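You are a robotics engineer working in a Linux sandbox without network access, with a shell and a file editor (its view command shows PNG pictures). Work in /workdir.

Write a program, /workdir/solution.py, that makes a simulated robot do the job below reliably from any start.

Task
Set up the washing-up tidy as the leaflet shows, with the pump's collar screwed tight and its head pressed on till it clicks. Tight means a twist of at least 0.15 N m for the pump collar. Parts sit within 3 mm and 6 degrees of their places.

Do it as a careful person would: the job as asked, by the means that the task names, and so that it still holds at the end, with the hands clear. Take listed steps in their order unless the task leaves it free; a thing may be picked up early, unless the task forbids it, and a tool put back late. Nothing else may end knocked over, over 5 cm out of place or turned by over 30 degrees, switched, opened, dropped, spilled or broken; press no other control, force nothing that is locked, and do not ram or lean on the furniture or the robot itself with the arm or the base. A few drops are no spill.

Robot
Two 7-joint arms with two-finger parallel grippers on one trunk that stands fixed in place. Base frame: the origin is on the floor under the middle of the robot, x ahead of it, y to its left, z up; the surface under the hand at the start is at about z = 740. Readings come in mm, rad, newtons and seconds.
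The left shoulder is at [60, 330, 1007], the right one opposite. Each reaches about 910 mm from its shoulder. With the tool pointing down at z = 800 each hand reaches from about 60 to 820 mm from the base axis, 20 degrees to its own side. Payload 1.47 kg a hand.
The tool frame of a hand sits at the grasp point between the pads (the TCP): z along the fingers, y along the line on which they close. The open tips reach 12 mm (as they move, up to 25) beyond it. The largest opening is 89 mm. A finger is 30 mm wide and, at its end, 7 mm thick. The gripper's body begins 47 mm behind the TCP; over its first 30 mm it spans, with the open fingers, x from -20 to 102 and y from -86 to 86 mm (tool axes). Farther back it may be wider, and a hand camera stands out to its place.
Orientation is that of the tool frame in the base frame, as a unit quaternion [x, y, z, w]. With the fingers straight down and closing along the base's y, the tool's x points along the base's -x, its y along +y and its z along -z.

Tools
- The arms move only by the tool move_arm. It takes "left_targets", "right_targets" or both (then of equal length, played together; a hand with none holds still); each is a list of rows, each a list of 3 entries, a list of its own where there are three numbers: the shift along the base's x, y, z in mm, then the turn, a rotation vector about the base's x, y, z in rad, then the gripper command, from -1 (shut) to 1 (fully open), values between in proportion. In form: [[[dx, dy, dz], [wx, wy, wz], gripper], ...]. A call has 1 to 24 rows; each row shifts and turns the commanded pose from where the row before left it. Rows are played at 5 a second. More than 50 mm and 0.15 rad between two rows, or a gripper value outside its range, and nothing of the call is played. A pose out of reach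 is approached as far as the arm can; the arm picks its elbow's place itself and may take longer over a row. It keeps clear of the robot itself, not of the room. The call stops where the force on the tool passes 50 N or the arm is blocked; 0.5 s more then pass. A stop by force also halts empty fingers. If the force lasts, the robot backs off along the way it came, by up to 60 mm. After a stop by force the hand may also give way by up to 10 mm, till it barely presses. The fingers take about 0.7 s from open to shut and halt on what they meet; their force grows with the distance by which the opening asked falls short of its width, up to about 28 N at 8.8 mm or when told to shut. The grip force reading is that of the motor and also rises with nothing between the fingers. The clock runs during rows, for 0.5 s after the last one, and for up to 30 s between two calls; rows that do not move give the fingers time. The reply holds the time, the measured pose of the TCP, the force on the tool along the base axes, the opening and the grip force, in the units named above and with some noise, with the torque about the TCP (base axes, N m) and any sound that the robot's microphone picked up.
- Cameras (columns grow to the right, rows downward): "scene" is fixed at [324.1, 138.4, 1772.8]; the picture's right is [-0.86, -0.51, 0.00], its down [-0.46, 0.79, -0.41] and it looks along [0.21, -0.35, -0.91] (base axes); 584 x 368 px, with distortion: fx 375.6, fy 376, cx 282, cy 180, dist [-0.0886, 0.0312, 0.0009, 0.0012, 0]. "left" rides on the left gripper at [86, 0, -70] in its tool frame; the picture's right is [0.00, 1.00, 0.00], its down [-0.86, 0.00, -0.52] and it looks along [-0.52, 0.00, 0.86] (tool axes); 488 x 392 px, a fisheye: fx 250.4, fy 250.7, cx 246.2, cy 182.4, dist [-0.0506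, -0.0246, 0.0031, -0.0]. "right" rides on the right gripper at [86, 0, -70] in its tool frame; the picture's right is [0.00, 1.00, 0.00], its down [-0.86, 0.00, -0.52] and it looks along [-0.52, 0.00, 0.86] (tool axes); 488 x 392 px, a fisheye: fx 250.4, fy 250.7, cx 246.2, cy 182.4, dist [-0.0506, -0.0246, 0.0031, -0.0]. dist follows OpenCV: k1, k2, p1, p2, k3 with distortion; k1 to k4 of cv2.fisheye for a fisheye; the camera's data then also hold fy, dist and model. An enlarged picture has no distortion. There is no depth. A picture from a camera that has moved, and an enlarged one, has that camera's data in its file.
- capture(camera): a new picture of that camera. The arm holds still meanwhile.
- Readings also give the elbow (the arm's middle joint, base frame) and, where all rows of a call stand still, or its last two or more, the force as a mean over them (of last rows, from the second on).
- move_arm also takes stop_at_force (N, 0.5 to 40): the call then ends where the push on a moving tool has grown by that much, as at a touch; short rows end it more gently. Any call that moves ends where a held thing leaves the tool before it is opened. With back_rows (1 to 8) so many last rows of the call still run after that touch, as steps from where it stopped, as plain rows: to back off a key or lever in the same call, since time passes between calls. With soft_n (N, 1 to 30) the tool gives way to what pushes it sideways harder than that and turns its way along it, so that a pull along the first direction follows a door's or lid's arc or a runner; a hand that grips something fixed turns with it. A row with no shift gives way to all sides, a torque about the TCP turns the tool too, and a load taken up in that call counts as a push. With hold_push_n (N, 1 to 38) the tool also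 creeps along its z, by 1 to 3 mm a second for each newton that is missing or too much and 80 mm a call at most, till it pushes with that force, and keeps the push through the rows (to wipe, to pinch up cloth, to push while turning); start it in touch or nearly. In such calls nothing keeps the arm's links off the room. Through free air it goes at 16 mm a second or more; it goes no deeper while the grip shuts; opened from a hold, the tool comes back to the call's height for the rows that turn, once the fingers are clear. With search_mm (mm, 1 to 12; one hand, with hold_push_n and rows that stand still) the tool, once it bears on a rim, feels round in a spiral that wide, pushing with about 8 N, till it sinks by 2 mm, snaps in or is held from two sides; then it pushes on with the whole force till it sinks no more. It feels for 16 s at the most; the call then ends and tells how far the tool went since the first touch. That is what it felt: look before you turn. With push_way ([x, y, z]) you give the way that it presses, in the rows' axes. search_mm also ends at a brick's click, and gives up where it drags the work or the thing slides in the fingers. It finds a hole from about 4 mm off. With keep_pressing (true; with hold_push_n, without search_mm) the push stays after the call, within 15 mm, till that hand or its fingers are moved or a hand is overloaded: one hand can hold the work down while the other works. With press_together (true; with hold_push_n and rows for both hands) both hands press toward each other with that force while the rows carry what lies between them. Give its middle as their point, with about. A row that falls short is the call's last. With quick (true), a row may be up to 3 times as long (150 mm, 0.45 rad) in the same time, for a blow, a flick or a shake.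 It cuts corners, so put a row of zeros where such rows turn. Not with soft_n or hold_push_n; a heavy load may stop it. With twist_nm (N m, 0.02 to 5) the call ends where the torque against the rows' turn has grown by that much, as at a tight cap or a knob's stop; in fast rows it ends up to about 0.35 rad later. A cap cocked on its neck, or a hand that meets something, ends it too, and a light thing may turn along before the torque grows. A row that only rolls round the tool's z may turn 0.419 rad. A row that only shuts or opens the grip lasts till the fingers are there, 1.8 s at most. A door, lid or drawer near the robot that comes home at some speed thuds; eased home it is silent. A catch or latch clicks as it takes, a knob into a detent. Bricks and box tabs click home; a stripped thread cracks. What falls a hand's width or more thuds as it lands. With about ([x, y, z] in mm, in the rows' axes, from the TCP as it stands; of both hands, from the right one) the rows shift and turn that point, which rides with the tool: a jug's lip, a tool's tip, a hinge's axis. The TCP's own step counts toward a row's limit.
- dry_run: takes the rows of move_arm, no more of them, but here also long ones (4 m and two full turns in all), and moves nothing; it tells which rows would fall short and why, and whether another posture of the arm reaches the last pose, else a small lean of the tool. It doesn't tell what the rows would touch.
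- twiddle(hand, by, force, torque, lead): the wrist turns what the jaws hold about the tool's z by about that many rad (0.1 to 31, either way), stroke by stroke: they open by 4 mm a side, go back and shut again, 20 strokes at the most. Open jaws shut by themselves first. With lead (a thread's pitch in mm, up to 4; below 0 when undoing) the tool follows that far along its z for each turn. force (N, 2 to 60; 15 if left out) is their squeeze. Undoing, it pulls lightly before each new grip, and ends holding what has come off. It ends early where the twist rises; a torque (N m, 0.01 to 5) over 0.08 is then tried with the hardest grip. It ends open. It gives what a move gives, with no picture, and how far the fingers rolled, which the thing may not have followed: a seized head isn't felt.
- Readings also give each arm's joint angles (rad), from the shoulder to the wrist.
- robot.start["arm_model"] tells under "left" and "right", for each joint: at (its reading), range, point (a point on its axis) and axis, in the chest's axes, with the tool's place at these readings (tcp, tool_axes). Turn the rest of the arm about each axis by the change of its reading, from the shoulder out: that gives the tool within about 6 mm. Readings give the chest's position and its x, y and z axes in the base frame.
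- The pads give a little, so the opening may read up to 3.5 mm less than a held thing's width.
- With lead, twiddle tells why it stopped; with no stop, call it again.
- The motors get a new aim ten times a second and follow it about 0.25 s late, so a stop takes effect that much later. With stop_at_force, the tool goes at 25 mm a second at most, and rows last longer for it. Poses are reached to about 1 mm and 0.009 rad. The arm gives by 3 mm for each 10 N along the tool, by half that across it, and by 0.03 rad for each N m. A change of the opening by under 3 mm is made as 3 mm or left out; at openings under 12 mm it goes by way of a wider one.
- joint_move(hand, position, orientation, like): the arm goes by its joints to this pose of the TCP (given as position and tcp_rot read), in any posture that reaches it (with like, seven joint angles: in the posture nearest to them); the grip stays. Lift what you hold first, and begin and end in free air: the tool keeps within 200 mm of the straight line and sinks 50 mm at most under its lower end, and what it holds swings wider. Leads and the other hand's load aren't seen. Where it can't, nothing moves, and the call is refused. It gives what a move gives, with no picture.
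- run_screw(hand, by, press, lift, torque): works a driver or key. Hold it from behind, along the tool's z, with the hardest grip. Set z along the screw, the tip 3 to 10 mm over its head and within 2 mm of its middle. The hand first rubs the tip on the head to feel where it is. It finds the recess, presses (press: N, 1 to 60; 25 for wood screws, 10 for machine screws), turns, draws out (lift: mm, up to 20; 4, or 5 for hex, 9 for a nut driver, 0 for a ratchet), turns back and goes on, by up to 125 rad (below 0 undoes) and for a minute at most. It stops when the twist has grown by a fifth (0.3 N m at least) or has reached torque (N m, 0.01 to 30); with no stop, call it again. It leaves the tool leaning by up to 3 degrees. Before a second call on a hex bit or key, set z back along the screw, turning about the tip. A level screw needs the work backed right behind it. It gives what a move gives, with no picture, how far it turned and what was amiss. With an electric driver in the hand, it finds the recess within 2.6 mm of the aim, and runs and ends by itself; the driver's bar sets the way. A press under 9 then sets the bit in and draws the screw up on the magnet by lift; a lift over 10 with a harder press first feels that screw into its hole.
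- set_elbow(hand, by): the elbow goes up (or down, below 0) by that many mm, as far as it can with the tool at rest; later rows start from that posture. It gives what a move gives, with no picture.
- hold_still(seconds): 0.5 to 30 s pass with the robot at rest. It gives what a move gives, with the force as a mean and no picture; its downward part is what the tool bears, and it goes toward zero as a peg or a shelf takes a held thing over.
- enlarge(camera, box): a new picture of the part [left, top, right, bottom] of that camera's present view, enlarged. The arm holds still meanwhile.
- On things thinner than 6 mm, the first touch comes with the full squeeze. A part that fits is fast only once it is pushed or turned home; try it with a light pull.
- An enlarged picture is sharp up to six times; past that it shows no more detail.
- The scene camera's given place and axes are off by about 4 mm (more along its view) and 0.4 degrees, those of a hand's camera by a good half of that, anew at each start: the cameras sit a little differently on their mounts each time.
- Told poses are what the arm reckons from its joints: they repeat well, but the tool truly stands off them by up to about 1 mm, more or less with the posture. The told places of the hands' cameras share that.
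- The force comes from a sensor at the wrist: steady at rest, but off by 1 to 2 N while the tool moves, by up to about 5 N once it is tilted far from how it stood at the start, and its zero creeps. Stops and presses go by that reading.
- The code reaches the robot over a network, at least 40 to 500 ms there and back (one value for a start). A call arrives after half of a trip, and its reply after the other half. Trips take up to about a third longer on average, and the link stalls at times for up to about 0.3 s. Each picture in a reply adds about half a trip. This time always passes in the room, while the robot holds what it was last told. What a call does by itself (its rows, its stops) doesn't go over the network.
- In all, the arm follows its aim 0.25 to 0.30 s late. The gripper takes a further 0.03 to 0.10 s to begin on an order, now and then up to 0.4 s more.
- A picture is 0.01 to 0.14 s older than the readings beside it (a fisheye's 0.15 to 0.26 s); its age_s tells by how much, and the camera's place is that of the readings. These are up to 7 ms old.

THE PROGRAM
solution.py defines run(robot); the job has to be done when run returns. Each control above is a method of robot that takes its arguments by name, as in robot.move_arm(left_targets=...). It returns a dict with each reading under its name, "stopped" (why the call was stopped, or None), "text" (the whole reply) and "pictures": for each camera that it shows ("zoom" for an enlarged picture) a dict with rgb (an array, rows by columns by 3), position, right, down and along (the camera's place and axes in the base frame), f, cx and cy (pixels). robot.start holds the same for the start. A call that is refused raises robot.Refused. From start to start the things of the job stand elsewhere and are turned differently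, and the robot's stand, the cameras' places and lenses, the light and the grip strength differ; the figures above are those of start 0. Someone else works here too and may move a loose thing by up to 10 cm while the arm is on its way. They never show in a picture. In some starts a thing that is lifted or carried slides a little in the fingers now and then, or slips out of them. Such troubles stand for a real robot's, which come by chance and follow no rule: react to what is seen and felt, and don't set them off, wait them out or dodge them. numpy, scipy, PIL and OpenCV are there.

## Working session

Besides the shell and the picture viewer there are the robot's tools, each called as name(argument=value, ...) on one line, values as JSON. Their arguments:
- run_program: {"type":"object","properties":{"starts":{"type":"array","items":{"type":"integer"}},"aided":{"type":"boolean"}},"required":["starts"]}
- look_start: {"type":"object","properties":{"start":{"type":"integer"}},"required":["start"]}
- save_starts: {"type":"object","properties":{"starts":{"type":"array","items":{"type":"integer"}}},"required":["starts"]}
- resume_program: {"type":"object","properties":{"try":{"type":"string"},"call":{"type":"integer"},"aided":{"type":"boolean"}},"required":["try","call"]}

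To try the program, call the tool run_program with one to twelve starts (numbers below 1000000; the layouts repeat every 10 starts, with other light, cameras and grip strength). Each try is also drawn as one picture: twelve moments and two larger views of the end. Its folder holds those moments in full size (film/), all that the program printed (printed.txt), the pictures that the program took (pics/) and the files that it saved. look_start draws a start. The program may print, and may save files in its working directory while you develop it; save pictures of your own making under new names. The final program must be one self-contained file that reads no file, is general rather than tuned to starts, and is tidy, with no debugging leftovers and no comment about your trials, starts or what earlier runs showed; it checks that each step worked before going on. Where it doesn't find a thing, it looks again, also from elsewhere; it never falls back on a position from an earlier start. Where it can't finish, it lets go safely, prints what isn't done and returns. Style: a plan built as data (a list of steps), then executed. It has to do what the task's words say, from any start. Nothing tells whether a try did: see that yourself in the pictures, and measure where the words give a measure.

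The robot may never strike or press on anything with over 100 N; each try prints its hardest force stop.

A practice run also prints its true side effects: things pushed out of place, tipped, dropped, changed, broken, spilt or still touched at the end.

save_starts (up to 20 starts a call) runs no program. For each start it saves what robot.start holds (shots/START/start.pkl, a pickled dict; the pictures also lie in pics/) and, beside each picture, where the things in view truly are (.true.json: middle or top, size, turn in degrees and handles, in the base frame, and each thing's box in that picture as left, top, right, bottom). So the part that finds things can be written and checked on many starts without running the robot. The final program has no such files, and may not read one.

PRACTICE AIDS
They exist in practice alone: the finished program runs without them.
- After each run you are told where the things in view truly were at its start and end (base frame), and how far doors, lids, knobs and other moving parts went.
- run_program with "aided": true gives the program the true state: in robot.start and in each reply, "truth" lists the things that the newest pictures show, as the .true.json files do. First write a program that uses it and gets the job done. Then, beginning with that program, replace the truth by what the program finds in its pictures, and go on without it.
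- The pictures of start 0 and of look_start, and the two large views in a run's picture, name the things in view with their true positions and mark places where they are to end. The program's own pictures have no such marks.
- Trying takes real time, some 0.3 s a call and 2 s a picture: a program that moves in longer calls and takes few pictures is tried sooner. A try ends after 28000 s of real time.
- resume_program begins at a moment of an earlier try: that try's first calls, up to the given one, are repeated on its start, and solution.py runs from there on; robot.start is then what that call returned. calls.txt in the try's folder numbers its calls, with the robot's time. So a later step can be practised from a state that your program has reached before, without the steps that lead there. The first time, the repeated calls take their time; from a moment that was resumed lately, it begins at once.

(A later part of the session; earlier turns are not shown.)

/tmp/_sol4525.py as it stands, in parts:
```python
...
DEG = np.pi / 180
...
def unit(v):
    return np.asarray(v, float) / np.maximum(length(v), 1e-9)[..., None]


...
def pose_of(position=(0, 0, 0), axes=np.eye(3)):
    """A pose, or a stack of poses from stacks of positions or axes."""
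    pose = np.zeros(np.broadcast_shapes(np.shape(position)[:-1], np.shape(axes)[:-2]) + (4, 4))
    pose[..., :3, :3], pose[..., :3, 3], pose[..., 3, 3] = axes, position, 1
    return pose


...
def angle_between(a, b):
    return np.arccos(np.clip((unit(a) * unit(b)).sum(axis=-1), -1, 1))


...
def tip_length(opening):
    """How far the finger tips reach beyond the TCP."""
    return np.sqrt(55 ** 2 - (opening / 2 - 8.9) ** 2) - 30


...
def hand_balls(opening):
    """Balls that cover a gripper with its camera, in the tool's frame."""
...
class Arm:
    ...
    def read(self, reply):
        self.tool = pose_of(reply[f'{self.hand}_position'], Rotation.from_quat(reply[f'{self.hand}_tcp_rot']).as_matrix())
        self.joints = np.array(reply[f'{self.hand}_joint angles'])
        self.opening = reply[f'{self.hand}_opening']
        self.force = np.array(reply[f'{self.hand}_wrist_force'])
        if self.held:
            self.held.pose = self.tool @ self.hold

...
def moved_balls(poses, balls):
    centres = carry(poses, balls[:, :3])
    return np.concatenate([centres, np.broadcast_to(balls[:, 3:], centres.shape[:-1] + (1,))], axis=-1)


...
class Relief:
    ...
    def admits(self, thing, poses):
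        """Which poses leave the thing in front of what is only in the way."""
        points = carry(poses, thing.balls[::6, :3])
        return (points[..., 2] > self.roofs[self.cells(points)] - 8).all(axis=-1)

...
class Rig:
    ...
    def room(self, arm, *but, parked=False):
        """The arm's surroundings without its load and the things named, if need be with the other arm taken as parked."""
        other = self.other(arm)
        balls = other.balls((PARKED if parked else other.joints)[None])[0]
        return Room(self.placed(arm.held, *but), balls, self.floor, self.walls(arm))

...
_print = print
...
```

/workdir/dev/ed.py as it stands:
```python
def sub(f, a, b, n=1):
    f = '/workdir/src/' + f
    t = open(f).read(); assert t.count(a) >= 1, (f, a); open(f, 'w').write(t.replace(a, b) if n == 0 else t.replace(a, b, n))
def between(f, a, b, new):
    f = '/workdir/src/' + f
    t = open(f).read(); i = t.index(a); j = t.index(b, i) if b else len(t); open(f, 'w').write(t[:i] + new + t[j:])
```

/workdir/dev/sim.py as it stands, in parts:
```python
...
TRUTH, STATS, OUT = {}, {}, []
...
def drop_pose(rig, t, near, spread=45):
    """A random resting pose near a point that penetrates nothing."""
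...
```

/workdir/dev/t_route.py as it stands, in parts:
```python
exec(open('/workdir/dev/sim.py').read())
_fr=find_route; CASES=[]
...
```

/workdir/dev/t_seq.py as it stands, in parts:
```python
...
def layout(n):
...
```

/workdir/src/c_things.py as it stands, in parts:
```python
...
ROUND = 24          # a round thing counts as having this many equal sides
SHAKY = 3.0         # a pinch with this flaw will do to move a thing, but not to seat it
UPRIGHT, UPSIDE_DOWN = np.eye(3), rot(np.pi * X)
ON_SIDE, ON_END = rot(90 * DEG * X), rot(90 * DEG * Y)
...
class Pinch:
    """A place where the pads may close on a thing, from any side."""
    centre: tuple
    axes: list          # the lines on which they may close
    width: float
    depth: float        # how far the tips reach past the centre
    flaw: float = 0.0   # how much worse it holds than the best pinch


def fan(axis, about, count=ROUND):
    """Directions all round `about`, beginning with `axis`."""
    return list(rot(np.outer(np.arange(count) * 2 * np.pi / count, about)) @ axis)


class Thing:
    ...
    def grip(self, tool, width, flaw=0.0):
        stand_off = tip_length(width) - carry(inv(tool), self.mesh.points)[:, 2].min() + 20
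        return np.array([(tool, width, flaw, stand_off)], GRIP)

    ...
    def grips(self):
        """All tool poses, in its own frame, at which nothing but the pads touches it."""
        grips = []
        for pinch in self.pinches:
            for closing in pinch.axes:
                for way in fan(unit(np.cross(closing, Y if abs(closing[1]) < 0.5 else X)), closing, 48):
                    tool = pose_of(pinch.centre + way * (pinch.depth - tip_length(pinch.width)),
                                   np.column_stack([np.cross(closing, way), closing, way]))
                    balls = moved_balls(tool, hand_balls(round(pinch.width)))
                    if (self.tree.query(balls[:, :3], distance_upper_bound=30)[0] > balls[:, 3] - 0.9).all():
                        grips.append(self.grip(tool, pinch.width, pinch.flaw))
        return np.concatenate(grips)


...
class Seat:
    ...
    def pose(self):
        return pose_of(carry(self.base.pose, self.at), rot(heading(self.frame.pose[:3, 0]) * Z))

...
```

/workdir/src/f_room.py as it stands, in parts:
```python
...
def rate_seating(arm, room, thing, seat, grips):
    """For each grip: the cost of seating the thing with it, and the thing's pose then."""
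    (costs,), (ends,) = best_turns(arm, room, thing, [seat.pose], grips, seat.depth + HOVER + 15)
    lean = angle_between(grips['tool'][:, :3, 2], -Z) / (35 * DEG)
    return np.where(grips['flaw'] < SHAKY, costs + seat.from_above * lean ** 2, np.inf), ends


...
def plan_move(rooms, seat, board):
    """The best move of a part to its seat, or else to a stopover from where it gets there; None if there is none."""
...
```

```bash
cd /workdir && export OMP_NUM_THREADS=1 OPENBLAS_NUM_THREADS=1; python3 - <<'EOF'
exec(open('/workdir/dev/ed.py').read())
sub('c_things.py', '''    flaw: float = 0.0   # how much worse it holds than the best pinch
''', '''    flaw: float = 0.0   # how much worse it holds than the best pinch
    aside: float = 0.0  # how far off the pads' middle the centre lies, either way
''')
between('c_things.py', "        for pinch in self.pinches:", "        return np.concatenate(grips)", '''        for pinch in self.pinches:
            for closing, aside in itertools.product(pinch.axes, {pinch.aside, -pinch.aside}):
                for way in fan(unit(np.cross(closing, Y if abs(closing[1]) < 0.5 else X)), closing, 48):
                    tool = pose_of(pinch.centre, np.column_stack([np.cross(closing, way), closing, way]))
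                    tool = tool @ pose_of((aside, 0, pinch.depth - tip_length(pinch.width)))
                    balls = moved_balls(tool, hand_balls(round(pinch.width)))
                    if (self.tree.query(balls[:, :3], distance_upper_bound=30)[0] > balls[:, 3] - 0.9).all():
                        grips.append(self.grip(tool, pinch.width, pinch.flaw))
''')
sub('c_things.py', "SHAKY = 3.0         # a pinch with this flaw will do to move a thing, but not to seat it\n", "")
sub('f_room.py', "    return np.where(grips['flaw'] < SHAKY, costs + seat.from_above * lean ** 2, np.inf), ends", "    return np.where(seat.admits(grips), costs + seat.from_above * lean ** 2, np.inf), ends") if 0 else None
EOF
cat > dev/t_cover.py <<'EOF'
exec(open('/workdir/dev/sim.py').read())
ORDER=('cradle','dish','brush','flask','barrel','collar','head','rail')
def scene(k,seed):
    global RNG
    RNG=np.random.default_rng(seed); rig=layout(seed%10)
    for o in ORDER[:ORDER.index(k)]: getattr(rig.things,o).pose=getattr(rig.seats,o).pose
    t=getattr(rig.things,k); seat=getattr(rig.seats,k); TRUTH.clear(); TRUTH.update({x.name:x.pose for x in vars(rig.things).values()})
    s=RNG.random(); t.pose=drop_pose(rig,t,s*t.middle+(1-s)*seat.pose[:3,3],40)
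    return rig,t,seat
def chain(rig,t,seat):
    out=[]
    for _ in range(4):
        rooms={arm: rig.room(arm, t, parked=True) for arm in rig.arms}
        m=plan_move(rooms, seat, rig.things.board)
        if m is None:
            d=plan_drag(rooms,t,rig.things.board) if 'plan_drag' in globals() else None
            if d is None: out.append('NONE'); return False,out
            out.append('drag%s t%.0f'%(np.round((d.end-d.start)[:2,3]),angle_between((d.start@d.grip['tool'])[:3,2],-Z)/DEG)); t.pose=d.end; continue
        out.append('w%.0f/f%.1f c%.0f t%.0f>%.0f%s'%(m.grip['width'],m.grip['flaw'],m.cost,angle_between((m.start@m.grip['tool'])[:3,2],-Z)/DEG,angle_between((m.end@m.grip['tool'])[:3,2],-Z)/DEG,'' if m.final else ' up%.0f'%m.end[2,2]))
        if m.final: return True,out
        t.pose=m.end
    return False,out
if 't_cover' in sys.argv[0]:
  for k in sys.argv[3:]:
    n=0; t0=time.time(); seeds=range(int(sys.argv[1]),int(sys.argv[2]))
    for seed in seeds:
        rig,t,seat=scene(k,seed); head='%s %d at %s up %s'%(k,seed,np.round(t.middle-rig.things.tray.pose[:3,3]).astype(int),np.round(t.pose[2,:3],1)+0)
        ok,out=chain(rig,t,seat); n+=ok
        if not ok or os.environ.get('V'): _print('  ','ok  ' if ok else 'FAIL',head,' | '.join(out),flush=True)
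    _print(k,n,'of',len(seeds),'%.0fs'%(time.time()-t0),flush=True)
EOF
grep -n "SHAKY" src/*.py
```

```text
src/f_room.py:148:    return np.where(grips['flaw'] < SHAKY, costs + seat.from_above * lean ** 2, np.inf), ends
```

```bash
cd /workdir; ls; wc -l src/*.py dev/*.py; cat src/a_geometry.py src/b_body.py
```

```text
dev
old
pics
runs
shots
solution.py
src
start0
   196 src/a_geometry.py
   145 src/b_body.py
   239 src/c_things.py
   257 src/d_vision.py
   219 src/e_search.py
   240 src/f_room.py
   169 src/g_rig.py
   206 src/h_sight.py
   317 src/j_job.py
    39 dev/base.py
    13 dev/build.py
     6 dev/ed.py
    80 dev/hooks.py
     7 dev/load.py
    55 dev/measure.py
    12 dev/mont.py
    13 dev/offline.py
    19 dev/rect.py
    46 dev/shapes.py
   100 dev/sim.py
    26 dev/t_colour.py
    30 dev/t_cover.py
    14 dev/t_plan.py
     6 dev/t_prof.py
    10 dev/t_refit.py
    13 dev/t_route.py
    18 dev/t_search.py
    19 dev/t_see.py
    19 dev/t_see2.py
    31 dev/t_seq.py
    21 dev/t_why.py
    13 dev/x1.py
    27 dev/x2.py
  2625 total
"""Sets up the washing-up tidy as its leaflet shows.

The parts are found and measured by fitting their shapes to the pictures of the hand cameras.
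Grips and paths are chosen with a model of the arms and of the things on the bench.
Lengths are in mm and angles in rad; a pose is a 4 x 4 matrix.
"""
import itertools
from contextlib import contextmanager, suppress
from dataclasses import dataclass
from functools import cached_property, lru_cache
from operator import attrgetter, itemgetter
from types import SimpleNamespace

import cv2
import numpy as np
from scipy.sparse.csgraph import dijkstra
from scipy.spatial import Delaunay, cKDTree
from scipy.spatial.transform import Rotation

X, Y, Z = np.eye(3)
DEG = np.pi / 180


# ---------------------------------------------------------------- poses

def length(v):
    return np.linalg.norm(v, axis=-1)


def unit(v):
    return np.asarray(v, float) / np.maximum(length(v), 1e-9)[..., None]


def rot(rotvec):
    return Rotation.from_rotvec(rotvec).as_matrix()


def rotvec_of(matrix):
    return Rotation.from_matrix(matrix).as_rotvec()


def pose_of(position=(0, 0, 0), axes=np.eye(3)):
    """A pose, or a stack of poses from stacks of positions or axes."""
    pose = np.zeros(np.broadcast_shapes(np.shape(position)[:-1], np.shape(axes)[:-2]) + (4, 4))
    pose[..., :3, :3], pose[..., :3, 3], pose[..., 3, 3] = axes, position, 1
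    return pose


def turned(rotvec):
    return pose_of(axes=rot(rotvec))


def inv(pose):
    return np.linalg.inv(pose)


def carry(pose, points):
    """Points given in the frame `pose`, in its parent frame; for a stack of poses, a stack of them."""
    origin = pose[:3, 3] if pose.ndim == 2 else pose[..., None, :3, 3]
    return np.asarray(points) @ pose[..., :3, :3].swapaxes(-1, -2) + origin


def shifted(pose, shift):
    return pose_of(shift) @ pose


def backed(tool, by):
    """The tool's pose drawn back along its fingers."""
    return tool @ pose_of(np.multiply.outer(by, -Z))


def spins(count):
    """Turns about z, evenly spread round the circle."""
    return turned(np.outer(np.arange(count) * 2 * np.pi / count, Z))


def twisted(pose, twist, pivot):
    """The pose turned by twist[3:] about `pivot` and shifted by twist[:3]."""
    return pose_of(pivot + twist[:3]) @ turned(twist[3:]) @ pose_of(-pivot) @ pose


def twist_between(before, after, point):
    """The shift of a point of a body, and the body's turn, from one pose to another."""
    return np.hstack([carry(after, point) - carry(before, point), rotvec_of(after[:3, :3] @ before[:3, :3].T)])


def angle_between(a, b):
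    return np.arccos(np.clip((unit(a) * unit(b)).sum(axis=-1), -1, 1))


def turn_onto(a, b):
    """The shortest rotation vector that turns direction a into direction b."""
    return unit(np.cross(a, b)) * angle_between(a, b)


def levelled(pose, pivot):
    """The pose stood upright about a point of its own."""
    return pose_of(carry(pose, pivot), rot(heading(pose[:3, 0]) * Z)) @ pose_of(-pivot)


def spread_ways(count):
    """Directions spread evenly over all sides."""
    heights, turns = np.linspace(-1, 1, 2 * count + 1)[1::2], 2.4 * np.arange(count)
    return np.column_stack([np.sqrt(1 - heights ** 2)[:, None] * np.column_stack([np.cos(turns), np.sin(turns)]), heights])


def heading(direction):
    return np.arctan2(direction[..., 1], direction[..., 0])


def wrapped(angle, period=2 * np.pi):
    return (angle + period / 2) % period - period / 2


# ---------------------------------------------------------------- meshes

class Mesh:
    """Triangles, with the edges that can show in a picture."""

    def __init__(self, *pieces):
        starts = np.cumsum([0] + [len(points) for points, _ in pieces])
        self.points = np.vstack([points for points, _ in pieces])
        faces = np.vstack([faces + start for (_, faces), start in zip(pieces, starts)])
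        _, first, same = np.unique(np.round(self.points, 3) + 0.0, axis=0, return_index=True, return_inverse=True)
        faces = first[same.ravel()][faces]
        corners = self.points[faces]
        normals = np.cross(corners[:, 1] - corners[:, 0], corners[:, 2] - corners[:, 0])
        areas = np.linalg.norm(normals, axis=1) / 2
        self.faces, self.normals, self.areas = faces[areas > 1e-6], unit(normals[areas > 1e-6]), areas[areas > 1e-6]
        sides = np.sort(self.faces[:, [0, 1, 1, 2, 2, 0]].reshape(-1, 2), axis=1)
        order = np.lexsort(sides.T)
        pairs = np.flatnonzero((sides[order[:-1]] == sides[order[1:]]).all(axis=1))
        self.edges = sides[order[pairs]]
        self.beside = np.stack([order[pairs], order[pairs + 1]], axis=1) // 3
        self.creased = (self.normals[self.beside[:, 0]] * self.normals[self.beside[:, 1]]).sum(axis=1) < np.cos(52 * DEG)
        self.middle = (self.points.min(axis=0) + self.points.max(axis=0)) / 2
        self.radius = np.linalg.norm(self.points - self.middle, axis=1).max()

    def scatter(self, count):
        """Points spread evenly over the surface, and the normals there."""
        chance = np.random.default_rng(0)
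        which = np.searchsorted(np.cumsum(self.areas) / self.areas.sum(), (np.arange(count) + 0.5) / count)
        shares = chance.dirichlet(np.ones(3), count)
        return np.einsum('nk,nkj->nj', shares, self.points[self.faces[which]]), self.normals[which]


def loft(rings, capped=(True, True)):
    """A skin over closed rings of equally many points, which run anticlockwise about the way it grows."""
    rings = np.array(rings, float)
    if capped[0]:
        rings = np.concatenate([np.broadcast_to(rings[0].mean(axis=0), rings[:1].shape), rings])
    if capped[1]:
        rings = np.concatenate([rings, np.broadcast_to(rings[-1].mean(axis=0), rings[:1].shape)])
    index = np.arange(rings.shape[0] * rings.shape[1]).reshape(rings.shape[:2])
    beside = np.roll(index, -1, axis=1)
    faces = np.stack([index[:-1], beside[:-1], beside[1:], index[:-1], beside[1:], index[1:]], axis=-1)
    return rings.reshape(-1, 3), faces.reshape(-1, 3)


def ring(half_x, half_y, corner, z, at=(0, 0), steps=4):
    """A rectangle with round corners; a circle where all three sizes agree."""
    angles = (np.arange(4)[:, None] + np.linspace(0, 1, steps + 1)) * np.pi / 2
    signs = np.array([[1, 1], [-1, 1], [-1, -1], [1, -1]])[:, None]
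    flat = signs * [half_x - corner, half_y - corner] + corner * np.stack([np.cos(angles), np.sin(angles)], axis=-1)
    return np.column_stack([flat.reshape(-1, 2) + at, np.full(4 * (steps + 1), z)])


def lathe(profile, steps=10):
    """A round body from (radius, height) pairs, listed from the bottom outward and up."""
    return loft([ring(r, r, r, z, steps=steps) for r, z in profile])


def block(low, high):
    (x, y, _), (half_x, half_y, _) = np.add(low, high) / 2, np.subtract(high, low) / 2
    return loft([ring(half_x, half_y, 0, z, (x, y), 1) for z in (low[2], high[2])])


def tube(path, radius):
    """A round bar along (x, z) points."""
    path = np.array([(x, 0, z) for x, z in path], float)
    legs = unit(np.diff(path, axis=0))
    ways = unit(np.vstack([legs[:1], legs[:-1] + legs[1:], legs[-1:]]))
    circle = ring(radius, radius, radius, 0)
    return loft([point + circle[:, :1] * np.cross(Y, way) + circle[:, 1:2] * Y for point, way in zip(path, ways)])


def plate(outline, holes):
    """A level face inside one ring, with holes."""
    def dense(loop):
        ends = np.roll(loop, -1, axis=0)
        return np.vstack([np.linspace(a, b, int(np.linalg.norm(b - a) // 12) + 1, endpoint=False) for a, b in zip(loop, ends)])
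    loops = [dense(loop) for loop in [outline] + holes]
    points = np.vstack(loops)
    owner = np.repeat(np.arange(len(loops)), [len(loop) for loop in loops])
    faces = Delaunay(points[:, :2]).simplices
    return points, faces[(owner[faces] != owner[faces[:, :1]]).any(axis=1) | (owner[faces[:, 0]] == 0)]


# ---------------------------------------------------------------- the robot's body

TABLE = 740.0
WIDE_OPEN = 88.8
CAMERA = pose_of((85.8, 0, -70.3), np.column_stack([Y, unit((-0.8559, 0, -0.5172)), unit((-0.5172, 0, 0.8559))]))
PARKED = np.array([0.0, -0.55, 0.0, 2.15, 0.0, 1.45, -2.5])
LOWEST = np.array([-1.7, -1.3, -0.9, 0.58, -2.2, -1.4, -2.88])     # joint ranges, with room to spare
HIGHEST = np.array([1.7, 1.7, 0.9, 2.8, 2.2, 2.4, 2.88])


def tip_length(opening):
    """How far the finger tips reach beyond the TCP."""
    return np.sqrt(55 ** 2 - (opening / 2 - 8.9) ** 2) - 30


def withdrawn(tool, by):
    """The tool's pose drawn back from a grip: upward where the fingers point about down, else along them."""
    closing, fingers = tool[..., :3, 1], tool[..., :3, 2]
    way = np.where(fingers[..., 2:] < -np.cos(35 * DEG), unit(Z - closing * closing[..., 2:]), -fingers)
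    return shifted(tool, way * np.asarray(by)[..., None])


def ball_block(low, high, radius):
    """Balls (x, y, z, radius) that fill a box."""
    spans = [np.linspace(a + radius, b - radius, int(np.ceil((b - a) / (1.4 * radius) - 0.42))) if b - a > 2 * radius
             else [(a + b) / 2] for a, b in zip(low, high)]
    return np.array([(*centre, radius) for centre in itertools.product(*spans)])


def ball_row(start, end, radius):
    count = int(np.ceil(length(np.subtract(end, start)) / (0.8 * radius))) + 1
    return np.column_stack([np.linspace(start, end, count), np.full(count, radius)])


@lru_cache(None)
def hand_balls(opening):
    """Balls that cover a gripper with its camera, in the tool's frame."""
    pad, tip = opening / 2, tip_length(opening)
    knuckle = (0, np.interp(opening, (0, 44, 89), (38, 58, 73)), np.interp(opening, (0, 44, 89), (-39, -52, -68)))
    finger = np.vstack([ball_block((-16, pad, tip - 44), (16, pad + 6.5, tip), 3.25),
                        ball_block((-9, pad, tip - 52), (9, pad + 14, tip - 7), 7),
                        ball_row((0, pad + 14, tip - 56), knuckle, 16)])
    return np.vstack([finger, finger * [1, -1, 1, 1],
                      ball_block((-24, -56, -90), (24, 56, -45), 20), ball_block((-42, -56, -155), (42, 56, -70), 28),
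                      ball_block((68, -16, -101), (112, 16, -54), 16), ball_row((80, 0, -92), (37, 0, -120), 16),
                      ball_block((-61, -30, -128), (-29, 30, -72), 16), ball_row((0, 0, -150), (0, 0, -250), 50)])


class Arm:
    """One arm: its kinematics, its last readings and what it holds."""

    def __init__(self, hand, start):
        model = start['arm_model'][hand]
        chest = pose_of(start['chest position'], np.transpose(start['chest axes']))
        self.hand, self.lens = hand, start['pictures'][hand]
        self.zero = np.array(model['at'])
        self.pivots, self.axes = carry(chest, model['point']), unit(model['axis']) @ chest[:3, :3].T
        self.zero_tool = chest @ pose_of(model['tcp'], rot(rotvec_of(np.transpose(model['tool_axes']))))
        shoulder, _, upper, elbow, wrist = self.pivots[:5]
        forearm = self.axes[4] * (self.axes[4] @ (elbow - wrist))
        outward = self.axes * np.sign(shoulder[1])
        bulge = wrist + 80 * outward[5]
        self.limbs = {1: ball_row(shoulder - 60 * outward[1], upper, 75),
                      3: np.vstack([ball_row(elbow - 40 * outward[3], elbow + 60 * outward[3], 65),
                                    ball_row(wrist + forearm, wrist + 0.6 * forearm, 60)]),
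                      4: np.vstack([ball_row(wrist + 0.55 * forearm, bulge + 0.25 * forearm, 52),
                                    ball_row(bulge + 0.25 * forearm, bulge, 48)]),
                      5: np.vstack([ball_row(bulge, wrist - 25 * outward[5], 50), ball_row(wrist, backed(self.zero_tool, 250)[:3, 3], 52)])}
        self.mount = np.eye(4)      # where the camera truly sits, in the frame of its told pose
        self.white = None           # the bench's colour to this camera
        self.order = 1.0            # the gripper's standing command
        self.held = None            # the thing in the fingers
        self.hold = None            # its pose in the tool's frame
        self.grip = None            # the grip with which it was taken
        self.source = None          # the tool's pose when it was taken
        self.read(start)

    def read(self, reply):
        self.tool = pose_of(reply[f'{self.hand}_position'], Rotation.from_quat(reply[f'{self.hand}_tcp_rot']).as_matrix())
        self.joints = np.array(reply[f'{self.hand}_joint angles'])
        self.opening = reply[f'{self.hand}_opening']
        self.force = np.array(reply[f'{self.hand}_wrist_force'])
        if self.held:
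            self.held.pose = self.tool @ self.hold

    def links(self, joints):
        """For each row of joint angles, how each link has moved from the model's posture."""
        turns = rot(((joints - self.zero)[..., None] * self.axes).reshape(-1, 3)).reshape(-1, 7, 3, 3)
        links = pose_of(self.pivots - (turns @ self.pivots[..., None])[..., 0], turns)
        for i in range(1, 7):
            links[:, i] = links[:, i - 1] @ links[:, i]
        return links

    def tools(self, joints):
        return self.links(joints)[:, 6] @ self.zero_tool

    def solve(self, targets, seeds=None):
        """Joint angles with the elbow up for a stack of tool poses, and which of them are in reach."""
        joints = np.array(np.broadcast_to(PARKED if seeds is None else seeds, (len(targets), 7)))
        if seeds is None:
            joints[:, 0] = self.axes[0, 2] * heading(backed(targets, 250)[:, :3, 3] - self.pivots[0])
        for damping in np.geomspace(60, 3, 18 if seeds is None else 10):
            links = self.links(joints)
            tools = links[:, 6] @ self.zero_tool
            axes = (links[:, :6, :3, :3] @ self.axes[:6, :, None])[..., 0]
            pivots = (links[:, :6, :3, :3] @ self.pivots[:6, :, None])[..., 0] + links[:, :6, :3, 3]
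            effects = np.concatenate([np.cross(axes, tools[:, None, :3, 3] - pivots),
                                      200 * np.cross(axes, tools[:, None, :3, 2])], axis=2)
            misses = np.hstack([(targets - tools)[:, :3, 3], 200 * (targets - tools)[:, :3, 2]])
            pull = (damping * np.array([0, 0, 0.9, 0, 0.25, 0])) ** 2
            steps = np.linalg.solve(effects @ effects.swapaxes(1, 2) + np.diag(pull + damping ** 2),
                                    effects @ misses[..., None] - (pull * joints[:, :6])[..., None])[..., 0]
            steps /= np.maximum(np.abs(steps).max(axis=1, keepdims=True) / 0.5, 1)
            joints[:, :6] = np.clip(joints[:, :6] + steps, LOWEST[:6], HIGHEST[:6])
        left = inv(self.tools(joints)) @ targets
        joints[:, 6] += heading(left[:, :3, 0]) * np.sign(self.axes[6] @ self.zero_tool[:3, 2])
        if seeds is None:
            joints[:, 6] = wrapped(joints[:, 6])
        return joints, (length(left[:, :3, 3]) < 1.5) & (length(left[:, :2, 2]) < 0.01) & (np.abs(joints[:, 6]) < HIGHEST[6])

    def limb_balls(self, joints):
        links = self.links(joints)
        return np.concatenate([moved_balls(links[:, link], balls) for link, balls in self.limbs.items()], axis=1)

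    def balls(self, joints, loaded=True):
        """Balls that cover the arm, its hand and its load in each of these postures."""
        balls = hand_balls(round(self.opening))
        if self.held and loaded:
            balls = np.vstack([balls, moved_balls(self.hold, self.held.balls)])
        return np.concatenate([self.limb_balls(joints), moved_balls(self.tools(joints), balls)], axis=1)


def moved_balls(poses, balls):
    centres = carry(poses, balls[:, :3])
    return np.concatenate([centres, np.broadcast_to(balls[:, 3:], centres.shape[:-1] + (1,))], axis=-1)


def strain(joints):
    """How awkward postures are: a swung elbow, a stretched or folded arm, a wrist bent back, a joint near its end."""
    _, _, swing, elbow, twist, wrist, roll = np.where(np.arange(7) == 5, joints, np.abs(joints)).T
    excesses = [swing / 0.45, twist / 1.6, (1.0 - elbow) / 0.4, (elbow - 2.45) / 0.25,
                (0.45 - wrist) / 0.4, (wrist - 2.0) / 0.3, (roll - 2.55) / 0.35]
    return sum(np.maximum(excess, 0) ** 2 for excess in excesses)
```

```bash
cd /workdir; cat src/c_things.py
```

```text
# ---------------------------------------------------------------- the things

ROUND = 24          # a round thing counts as having this many equal sides
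UPRIGHT, UPSIDE_DOWN = np.eye(3), rot(np.pi * X)
ON_SIDE, ON_END = rot(90 * DEG * X), rot(90 * DEG * Y)
GRIP = np.dtype([('tool', float, (4, 4)), ('width', float), ('flaw', float), ('stand_off', float)])


@dataclass
class Pinch:
    """A place where the pads may close on a thing, from any side."""
    centre: tuple
    axes: list          # the lines on which they may close
    width: float
    depth: float        # how far the tips reach past the centre
    flaw: float = 0.0   # how much worse it holds than the best pinch
    aside: float = 0.0  # how far off the pads' middle the centre lies, either way


def fan(axis, about, count=ROUND):
    """Directions all round `about`, beginning with `axis`."""
    return list(rot(np.outer(np.arange(count) * 2 * np.pi / count, about)) @ axis)


class Thing:
    """A shape with its colour, its ways of resting and of being held, and its pose once that is known.

    The colour is given relative to the bench's.
    """

    def __init__(self, name, pieces, colour, sides=1, rests=(UPRIGHT,), pinches=(), bears=True, headings=(-np.pi, np.pi)):
        self.name, self.mesh, self.colour = name, Mesh(*pieces), np.array(colour, float)
        self.sides, self.pinches = sides, pinches
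        self.bears = bears          # whether other things can lie on it
        self.headings = headings    # between which it may be turned
        self.rests = [self.resting(axes) for axes in rests]
        self.skin = self.mesh.scatter(int(self.mesh.areas.sum() / (4 if pinches else 9)))[0]
        self.tree = cKDTree(self.skin)
        self.balls = np.column_stack([self.mesh.scatter(120)[0], np.full(120, 3.0)])
        outermost = np.unique((self.mesh.points @ spread_ways(60).T).argmax(axis=0))
        self.feet = np.vstack([self.mesh.points[outermost], self.balls[::5, :3]])
        self.pose = None
        self.last = None        # where it was when it was lost from sight
        self.riders = []        # the things that are seated on it

    @property
    def middle(self):
        return carry(self.pose, self.mesh.middle)

    @property
    def stack(self):
        """Itself and all that rides on it."""
        return [self] + [thing for rider in self.riders for thing in rider.stack]

    def lose(self):
        if self.pose is not None:
            self.last, self.pose = self.pose, None

    def move_to(self, pose):
        """Takes a newly measured pose; its riders go along."""
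        before = self.last if self.pose is None else self.pose
        self.pose = pose if before is None else self.turned_like(pose, before)
        for rider in self.stack[1:]:
            if rider.pose is not None:
                rider.pose = self.pose @ inv(before) @ rider.pose

    def turned_like(self, pose, model):
        """Of the poses in which it looks the same as in `pose`, the one nearest to `model`."""
        (xx, xy), (yx, yy) = (inv(pose) @ model)[:2, :2]
        off = np.arctan2(yx - xy, xx + yy)
        return pose @ turned((off if self.sides == ROUND else off - wrapped(off, 2 * np.pi / self.sides)) * Z)

    def apart(self, one, other):
        """How far its surface in one pose lies, on average, from its surface in the other."""
        return self.tree.query(carry(inv(other) @ one, self.balls[:, :3]))[0].mean()

    def resting(self, axes):
        """The pose, turned like this, in which it touches z = 0 with its middle over the origin."""
        x, y, _ = axes @ self.mesh.middle
        return pose_of((-x, -y, -(self.mesh.points @ axes[2]).min()), axes)

    def grip(self, tool, width, flaw=0.0):
        stand_off = tip_length(width) - carry(inv(tool), self.mesh.points)[:, 2].min() + 20
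        return np.array([(tool, width, flaw, stand_off)], GRIP)

    @cached_property
    def grips(self):
        """All tool poses, in its own frame, at which nothing but the pads touches it."""
        grips = []
        for pinch in self.pinches:
            for closing, aside in itertools.product(pinch.axes, {pinch.aside, -pinch.aside}):
                for way in fan(unit(np.cross(closing, Y if abs(closing[1]) < 0.5 else X)), closing, 48):
                    tool = pose_of(pinch.centre, np.column_stack([np.cross(closing, way), closing, way]))
                    tool = tool @ pose_of((aside, 0, pinch.depth - tip_length(pinch.width)))
                    balls = moved_balls(tool, hand_balls(round(pinch.width)))
                    if (self.tree.query(balls[:, :3], distance_upper_bound=30)[0] > balls[:, 3] - 0.9).all():
                        grips.append(self.grip(tool, pinch.width, pinch.flaw))
        return np.concatenate(grips)


def tray_shape():
    outer = [ring(120 - i, 52 - i, 10 - i, z) for i, z in ((0, 0), (0, 22.5), (0.45, 23.55), (1.5, 24))]
    pockets = [[ring(half_x + i, half_y + i, corner + i, z, at, steps) for i, z in ((0.8, 24), (0, 20), (0, 9))]
               for at, half_x, half_y, corner, steps in (((-82, 0), 27.3, 27.3, 2.8, 2), ((0, -13), 42.1, 28.3, 2.8, 2),
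                                                         ((82, -13), 28.1, 28.1, 28.1, 10))]
    holes = [[ring(r, r, r, z, (x, 37)) for r, z in ((4.7, 24), (3.65, 20), (3.65, 9))] for x in (-25, 95)]
    return ([loft(outer, (True, False)), plate(outer[-1], [hollow[0] for hollow in pockets + holes])]
            + [loft(hollow, (False, True)) for hollow in pockets + holes])


def board_shape():
    return [loft([ring(280, 135, 15, z) for z in (0, 10)]),
            block((-200, 50, 10), (-170, 80, 54)), block((-62, 108, 10), (82, 128, 54))]


def leaflet_shape():
    """The leaning sheet and, as thin panels, the frames of its pictures."""
    panels = [(a, b, low, high) for low, high in ((98, 185), (185, 270)) for a, b in ((-199, -100), (-100, 0), (0, 99), (99, 199))]
    panels += [(-199, -100, 9, 98), (-100, 49, 9, 98), (55, 192, 17, 78)]
    pieces = [block((-210, 0, 0), (210, 3, 297))]
    pieces += [block((a + 0.1, -0.3, low + 0.1), (b - 0.1, 0.1, high - 0.1)) for a, b, low, high in panels]
    return [(points @ rot(28.5 * DEG * X), faces) for points, faces in pieces]


def cradle_shape():
    return ([block((x - 5, -27, 0), (x + 5, 27, 8)) for x in (-36, 36)]
            + [block((-40.99, y - 4, 8), (40.99, y + 4, 15.5)) for y in (-23, -7.67, 7.67, 23)]
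            + [block((-30, y - 2.9, 15.5), (30, y + 2.9, 41.4)) for y in (-23, 23)])


def flask_shape():
    body = [ring(26 - i, 26 - i, 7 - i, z) for i, z in ((2.6, 0), (0.8, 0.8), (0, 2.6), (0, 88.4), (0.8, 90.2), (2.6, 91))]
    neck = [(21.7, 90.5), (19.1, 96.2), (12.1, 100.8), (13.4, 105), (13.4, 118.8), (12.4, 119.9), (10.7, 119.9), (10.7, 91.5)]
    return [loft(body), lathe(neck)]


def collar_shape():
    profile = [(15, 0), (17.6, 0), (17.6, 16.5), (15.7, 18), (8.6, 18), (8.6, 15.2), (15, 15.2), (15, 0)]
    return [loft([ring(r, r, r, z, steps=10) for r, z in profile], (False, False))]


def rail_shape():
    bend = [(46 + 14 * np.cos(a), 121.5 + 14 * np.sin(a)) for a in np.linspace(0, np.pi / 2, 6)]
    half = [(60, 0), (60, 119.5)] + bend + [(44, 135.5)]
    return [tube(half + [(-x, z) for x, z in half[::-1]], 3)]


def make_things():
    brush = [(20.1, 0), (19.6, 26.5), (20.7, 26.5), (21.1, 30), (20.8, 35), (17.3, 39.7), (11, 41.7), (10.6, 49),
             (15.3, 56), (17, 62), (16.2, 67), (12.3, 70.4), (6, 71.7)]
    barrel = [(2.9, 0), (2.9, 65.5), (8.4, 73.6), (8.4, 105), (13, 105), (13, 107.5), (7.45, 107.5), (7.45, 120.6),
              (4, 123), (4, 137.9), (2.9, 139)]
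    dish = [(26, 0), (27, 1), (27, 25), (26, 26), (24.7, 26), (23.7, 25), (23.7, 5)]
    head = [lathe([(4, 12), (4, 0), (10.8, 0), (12, 19.4), (10, 22)]), tube([(9, 16), (37.8, 15.5), (45.1, 11)], 3.3)]
    return SimpleNamespace(
        tray=Thing('tray', tray_shape(), (0.42, 0.53, 0.49)),
        board=Thing('board', board_shape(), (0.83, 0.63, 0.45)),
        leaflet=Thing('leaflet', leaflet_shape(), (1.24, 1.24, 1.26), bears=False, headings=(-135 * DEG, -45 * DEG)),
        cradle=Thing('sponge cradle', cradle_shape(), (0.75, 0.59, 0.4), 2, (UPRIGHT, ON_SIDE, ON_END, UPSIDE_DOWN),
                     [Pinch((0, 0, 32), [Y], 52, 11), Pinch((0, 0, 35), [Y], 52, 6, 0.5),
                      Pinch((0, 0, 14), [Y], 54, 8, 1), Pinch((0, 20, 25), [Z, -Z], 34, 8, 2)]),
        dish=Thing('brush dish', [lathe(dish, 12)], (0.8, 0.75, 0.68), ROUND, (UPRIGHT, ON_END, UPSIDE_DOWN),
                   [Pinch((0, 0, 22), [Y], 54, 3.5, 0.5), Pinch((0, 0, 13), [Y], 54, 7), Pinch((0, 19, 13), [Z, -Z], 26, 10, 2),
                    Pinch((0, 22.7, 22), [Y, -Y], 8.7, 3.5, 1.5)]),
        brush=Thing('palm brush', [lathe(brush)], (0.94, 0.79, 0.56), ROUND, (UPRIGHT, ON_END),
                    [Pinch((0, 0, 32), [Y], 42, 7), Pinch((0, 0, 62), [Y], 34, 10, 1)]),
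        flask=Thing('flask', flask_shape(), (1.12, 1.07, 1.0), 4, (UPRIGHT, ON_END),
                    [Pinch((0, 0, 80), [Y], 52, 12), Pinch((0, 0, 65), [Y], 52, 12)]),
        barrel=Thing('pump barrel', [lathe(barrel, 8)], (0.92, 0.89, 0.87), ROUND, (rot(84.5 * DEG * Y),),
                     [Pinch((0, 0, 115), [Y], 15, 5), Pinch((0, 0, 125), [Y], 15, 10, 1), Pinch((0, 0, 87), [Y], 17, 6, 2)]),
        collar=Thing('pump collar', collar_shape(), (0.64, 0.64, 0.62), ROUND, (UPRIGHT, ON_END, UPSIDE_DOWN),
                     [Pinch((0, 0, 10), [Y], 35.5, 6), Pinch((0, 0, 14), [Y], 35.5, 4, 0.7), Pinch((0, 0, 4), [Y], 35.5, 4, 0.7),
                      Pinch((0, 12, 9), [Z, -Z], 18, 8, 2)]),
        head=Thing('pump head', head, (0.29, 0.28, 0.27), 1, (UPRIGHT, ON_SIDE, ON_SIDE.T, UPSIDE_DOWN),
                   [Pinch((0, 0, 13), fan(Y, Z), 23.5, 8), Pinch((0, 0, 17), fan(Y, Z), 23.5, 5, 0.7),
                    Pinch((0, 0, 11), [Z, -Z], 22, 6, 2), Pinch((17.5, 0, 13), [X, -X], 59, 7, 4),
                    Pinch((30, 0, 15.7), fan(Y, X), 6.6, 5, 6)]),
        rail=Thing('cloth rail', rail_shape(), (0.75, 0.7, 0.65), 2, (ON_SIDE,),
                   [Pinch((0, 0, 135.5), fan(Y, X), 6, 9), Pinch((0, 0, 135.5), [Z, -Z], 6, 1.5, 3)]))


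@dataclass
class Seat:
    """Where a part belongs: at a point of another thing, upright and in line with a frame."""
    part: Thing
    base: Thing
    at: tuple
    frame: Thing
    depth: float                # how far the part sinks in
    entered: float = 5.0        # how far short of its place it is safely in
    leeway: float = 5.0         # how far aside it may seem to sit; more than its place allows where that guides it
    loose: float = 0.0          # how much higher it sits before it is screwed or pressed home
    push: float = 0.0           # with how many newtons the hand that brings it may press it on
    from_above: float = 0.0     # how much it matters that this hand comes from above

    @property
    def pose(self):
        return pose_of(carry(self.base.pose, self.at), rot(heading(self.frame.pose[:3, 0]) * Z))

    @property
    def nearest(self):
        """The seated pose that asks the least turn of the part."""
        return self.part.turned_like(self.pose, self.part.pose)

    @property
    def miss(self):
        """The shift and turn that would seat the part."""
        return twist_between(self.part.pose, self.nearest, np.zeros(3))

    @property
    def holds(self):
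        """Whether the part sits here; one that is fastened later may still be loose."""
        miss = twist_between(self.part.pose, self.nearest, self.part.mesh.middle)
        return (length(miss[:2]) < self.leeway and -self.loose - 4.5 < miss[2] < 4.5
                and length(miss[3:5]) < (12 if self.loose else 5.5) * DEG)

    @property
    def likely_poses(self):
        """Poses in which the part may have come to rest here."""
        heights = np.outer(np.arange(0, self.loose + 1, 2.5), Z)
        return (shifted(self.pose, heights)[:, None] @ spins(ROUND)[:ROUND // self.part.sides]).reshape(-1, 4, 4)


def make_seats(things):
    """The parts' places in the tidy, as the leaflet shows them, and the holders in which two of them come."""
    tray, board = things.tray, things.board
    return SimpleNamespace(
        cradle=Seat(things.cradle, tray, (0, -13, 9), tray, depth=15),
        dish=Seat(things.dish, tray, (82, -13, 9), tray, depth=15),
        brush=Seat(things.brush, things.dish, (0, 0, 5), tray, depth=21, leeway=2.4),
        flask=Seat(things.flask, tray, (-82, 0, 9), tray, depth=15),
        barrel=Seat(things.barrel, things.flask, (0, 0, 15), tray, depth=105),
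        collar=Seat(things.collar, things.barrel, (0, 0, 93), tray, depth=46, entered=11, leeway=4, loose=8, from_above=2),
        head=Seat(things.head, things.barrel, (0, 0, 129), tray, depth=10, entered=6.5, leeway=4, loose=8, push=22, from_above=4),
        rail=Seat(things.rail, tray, (35, 37, 9), tray, depth=15, leeway=2.6),
        barrel_holder=Seat(things.barrel, board, (-185, 65, 14), board, depth=40),
        rail_holder=Seat(things.rail, board, (10, 118, 14), board, depth=40))
```

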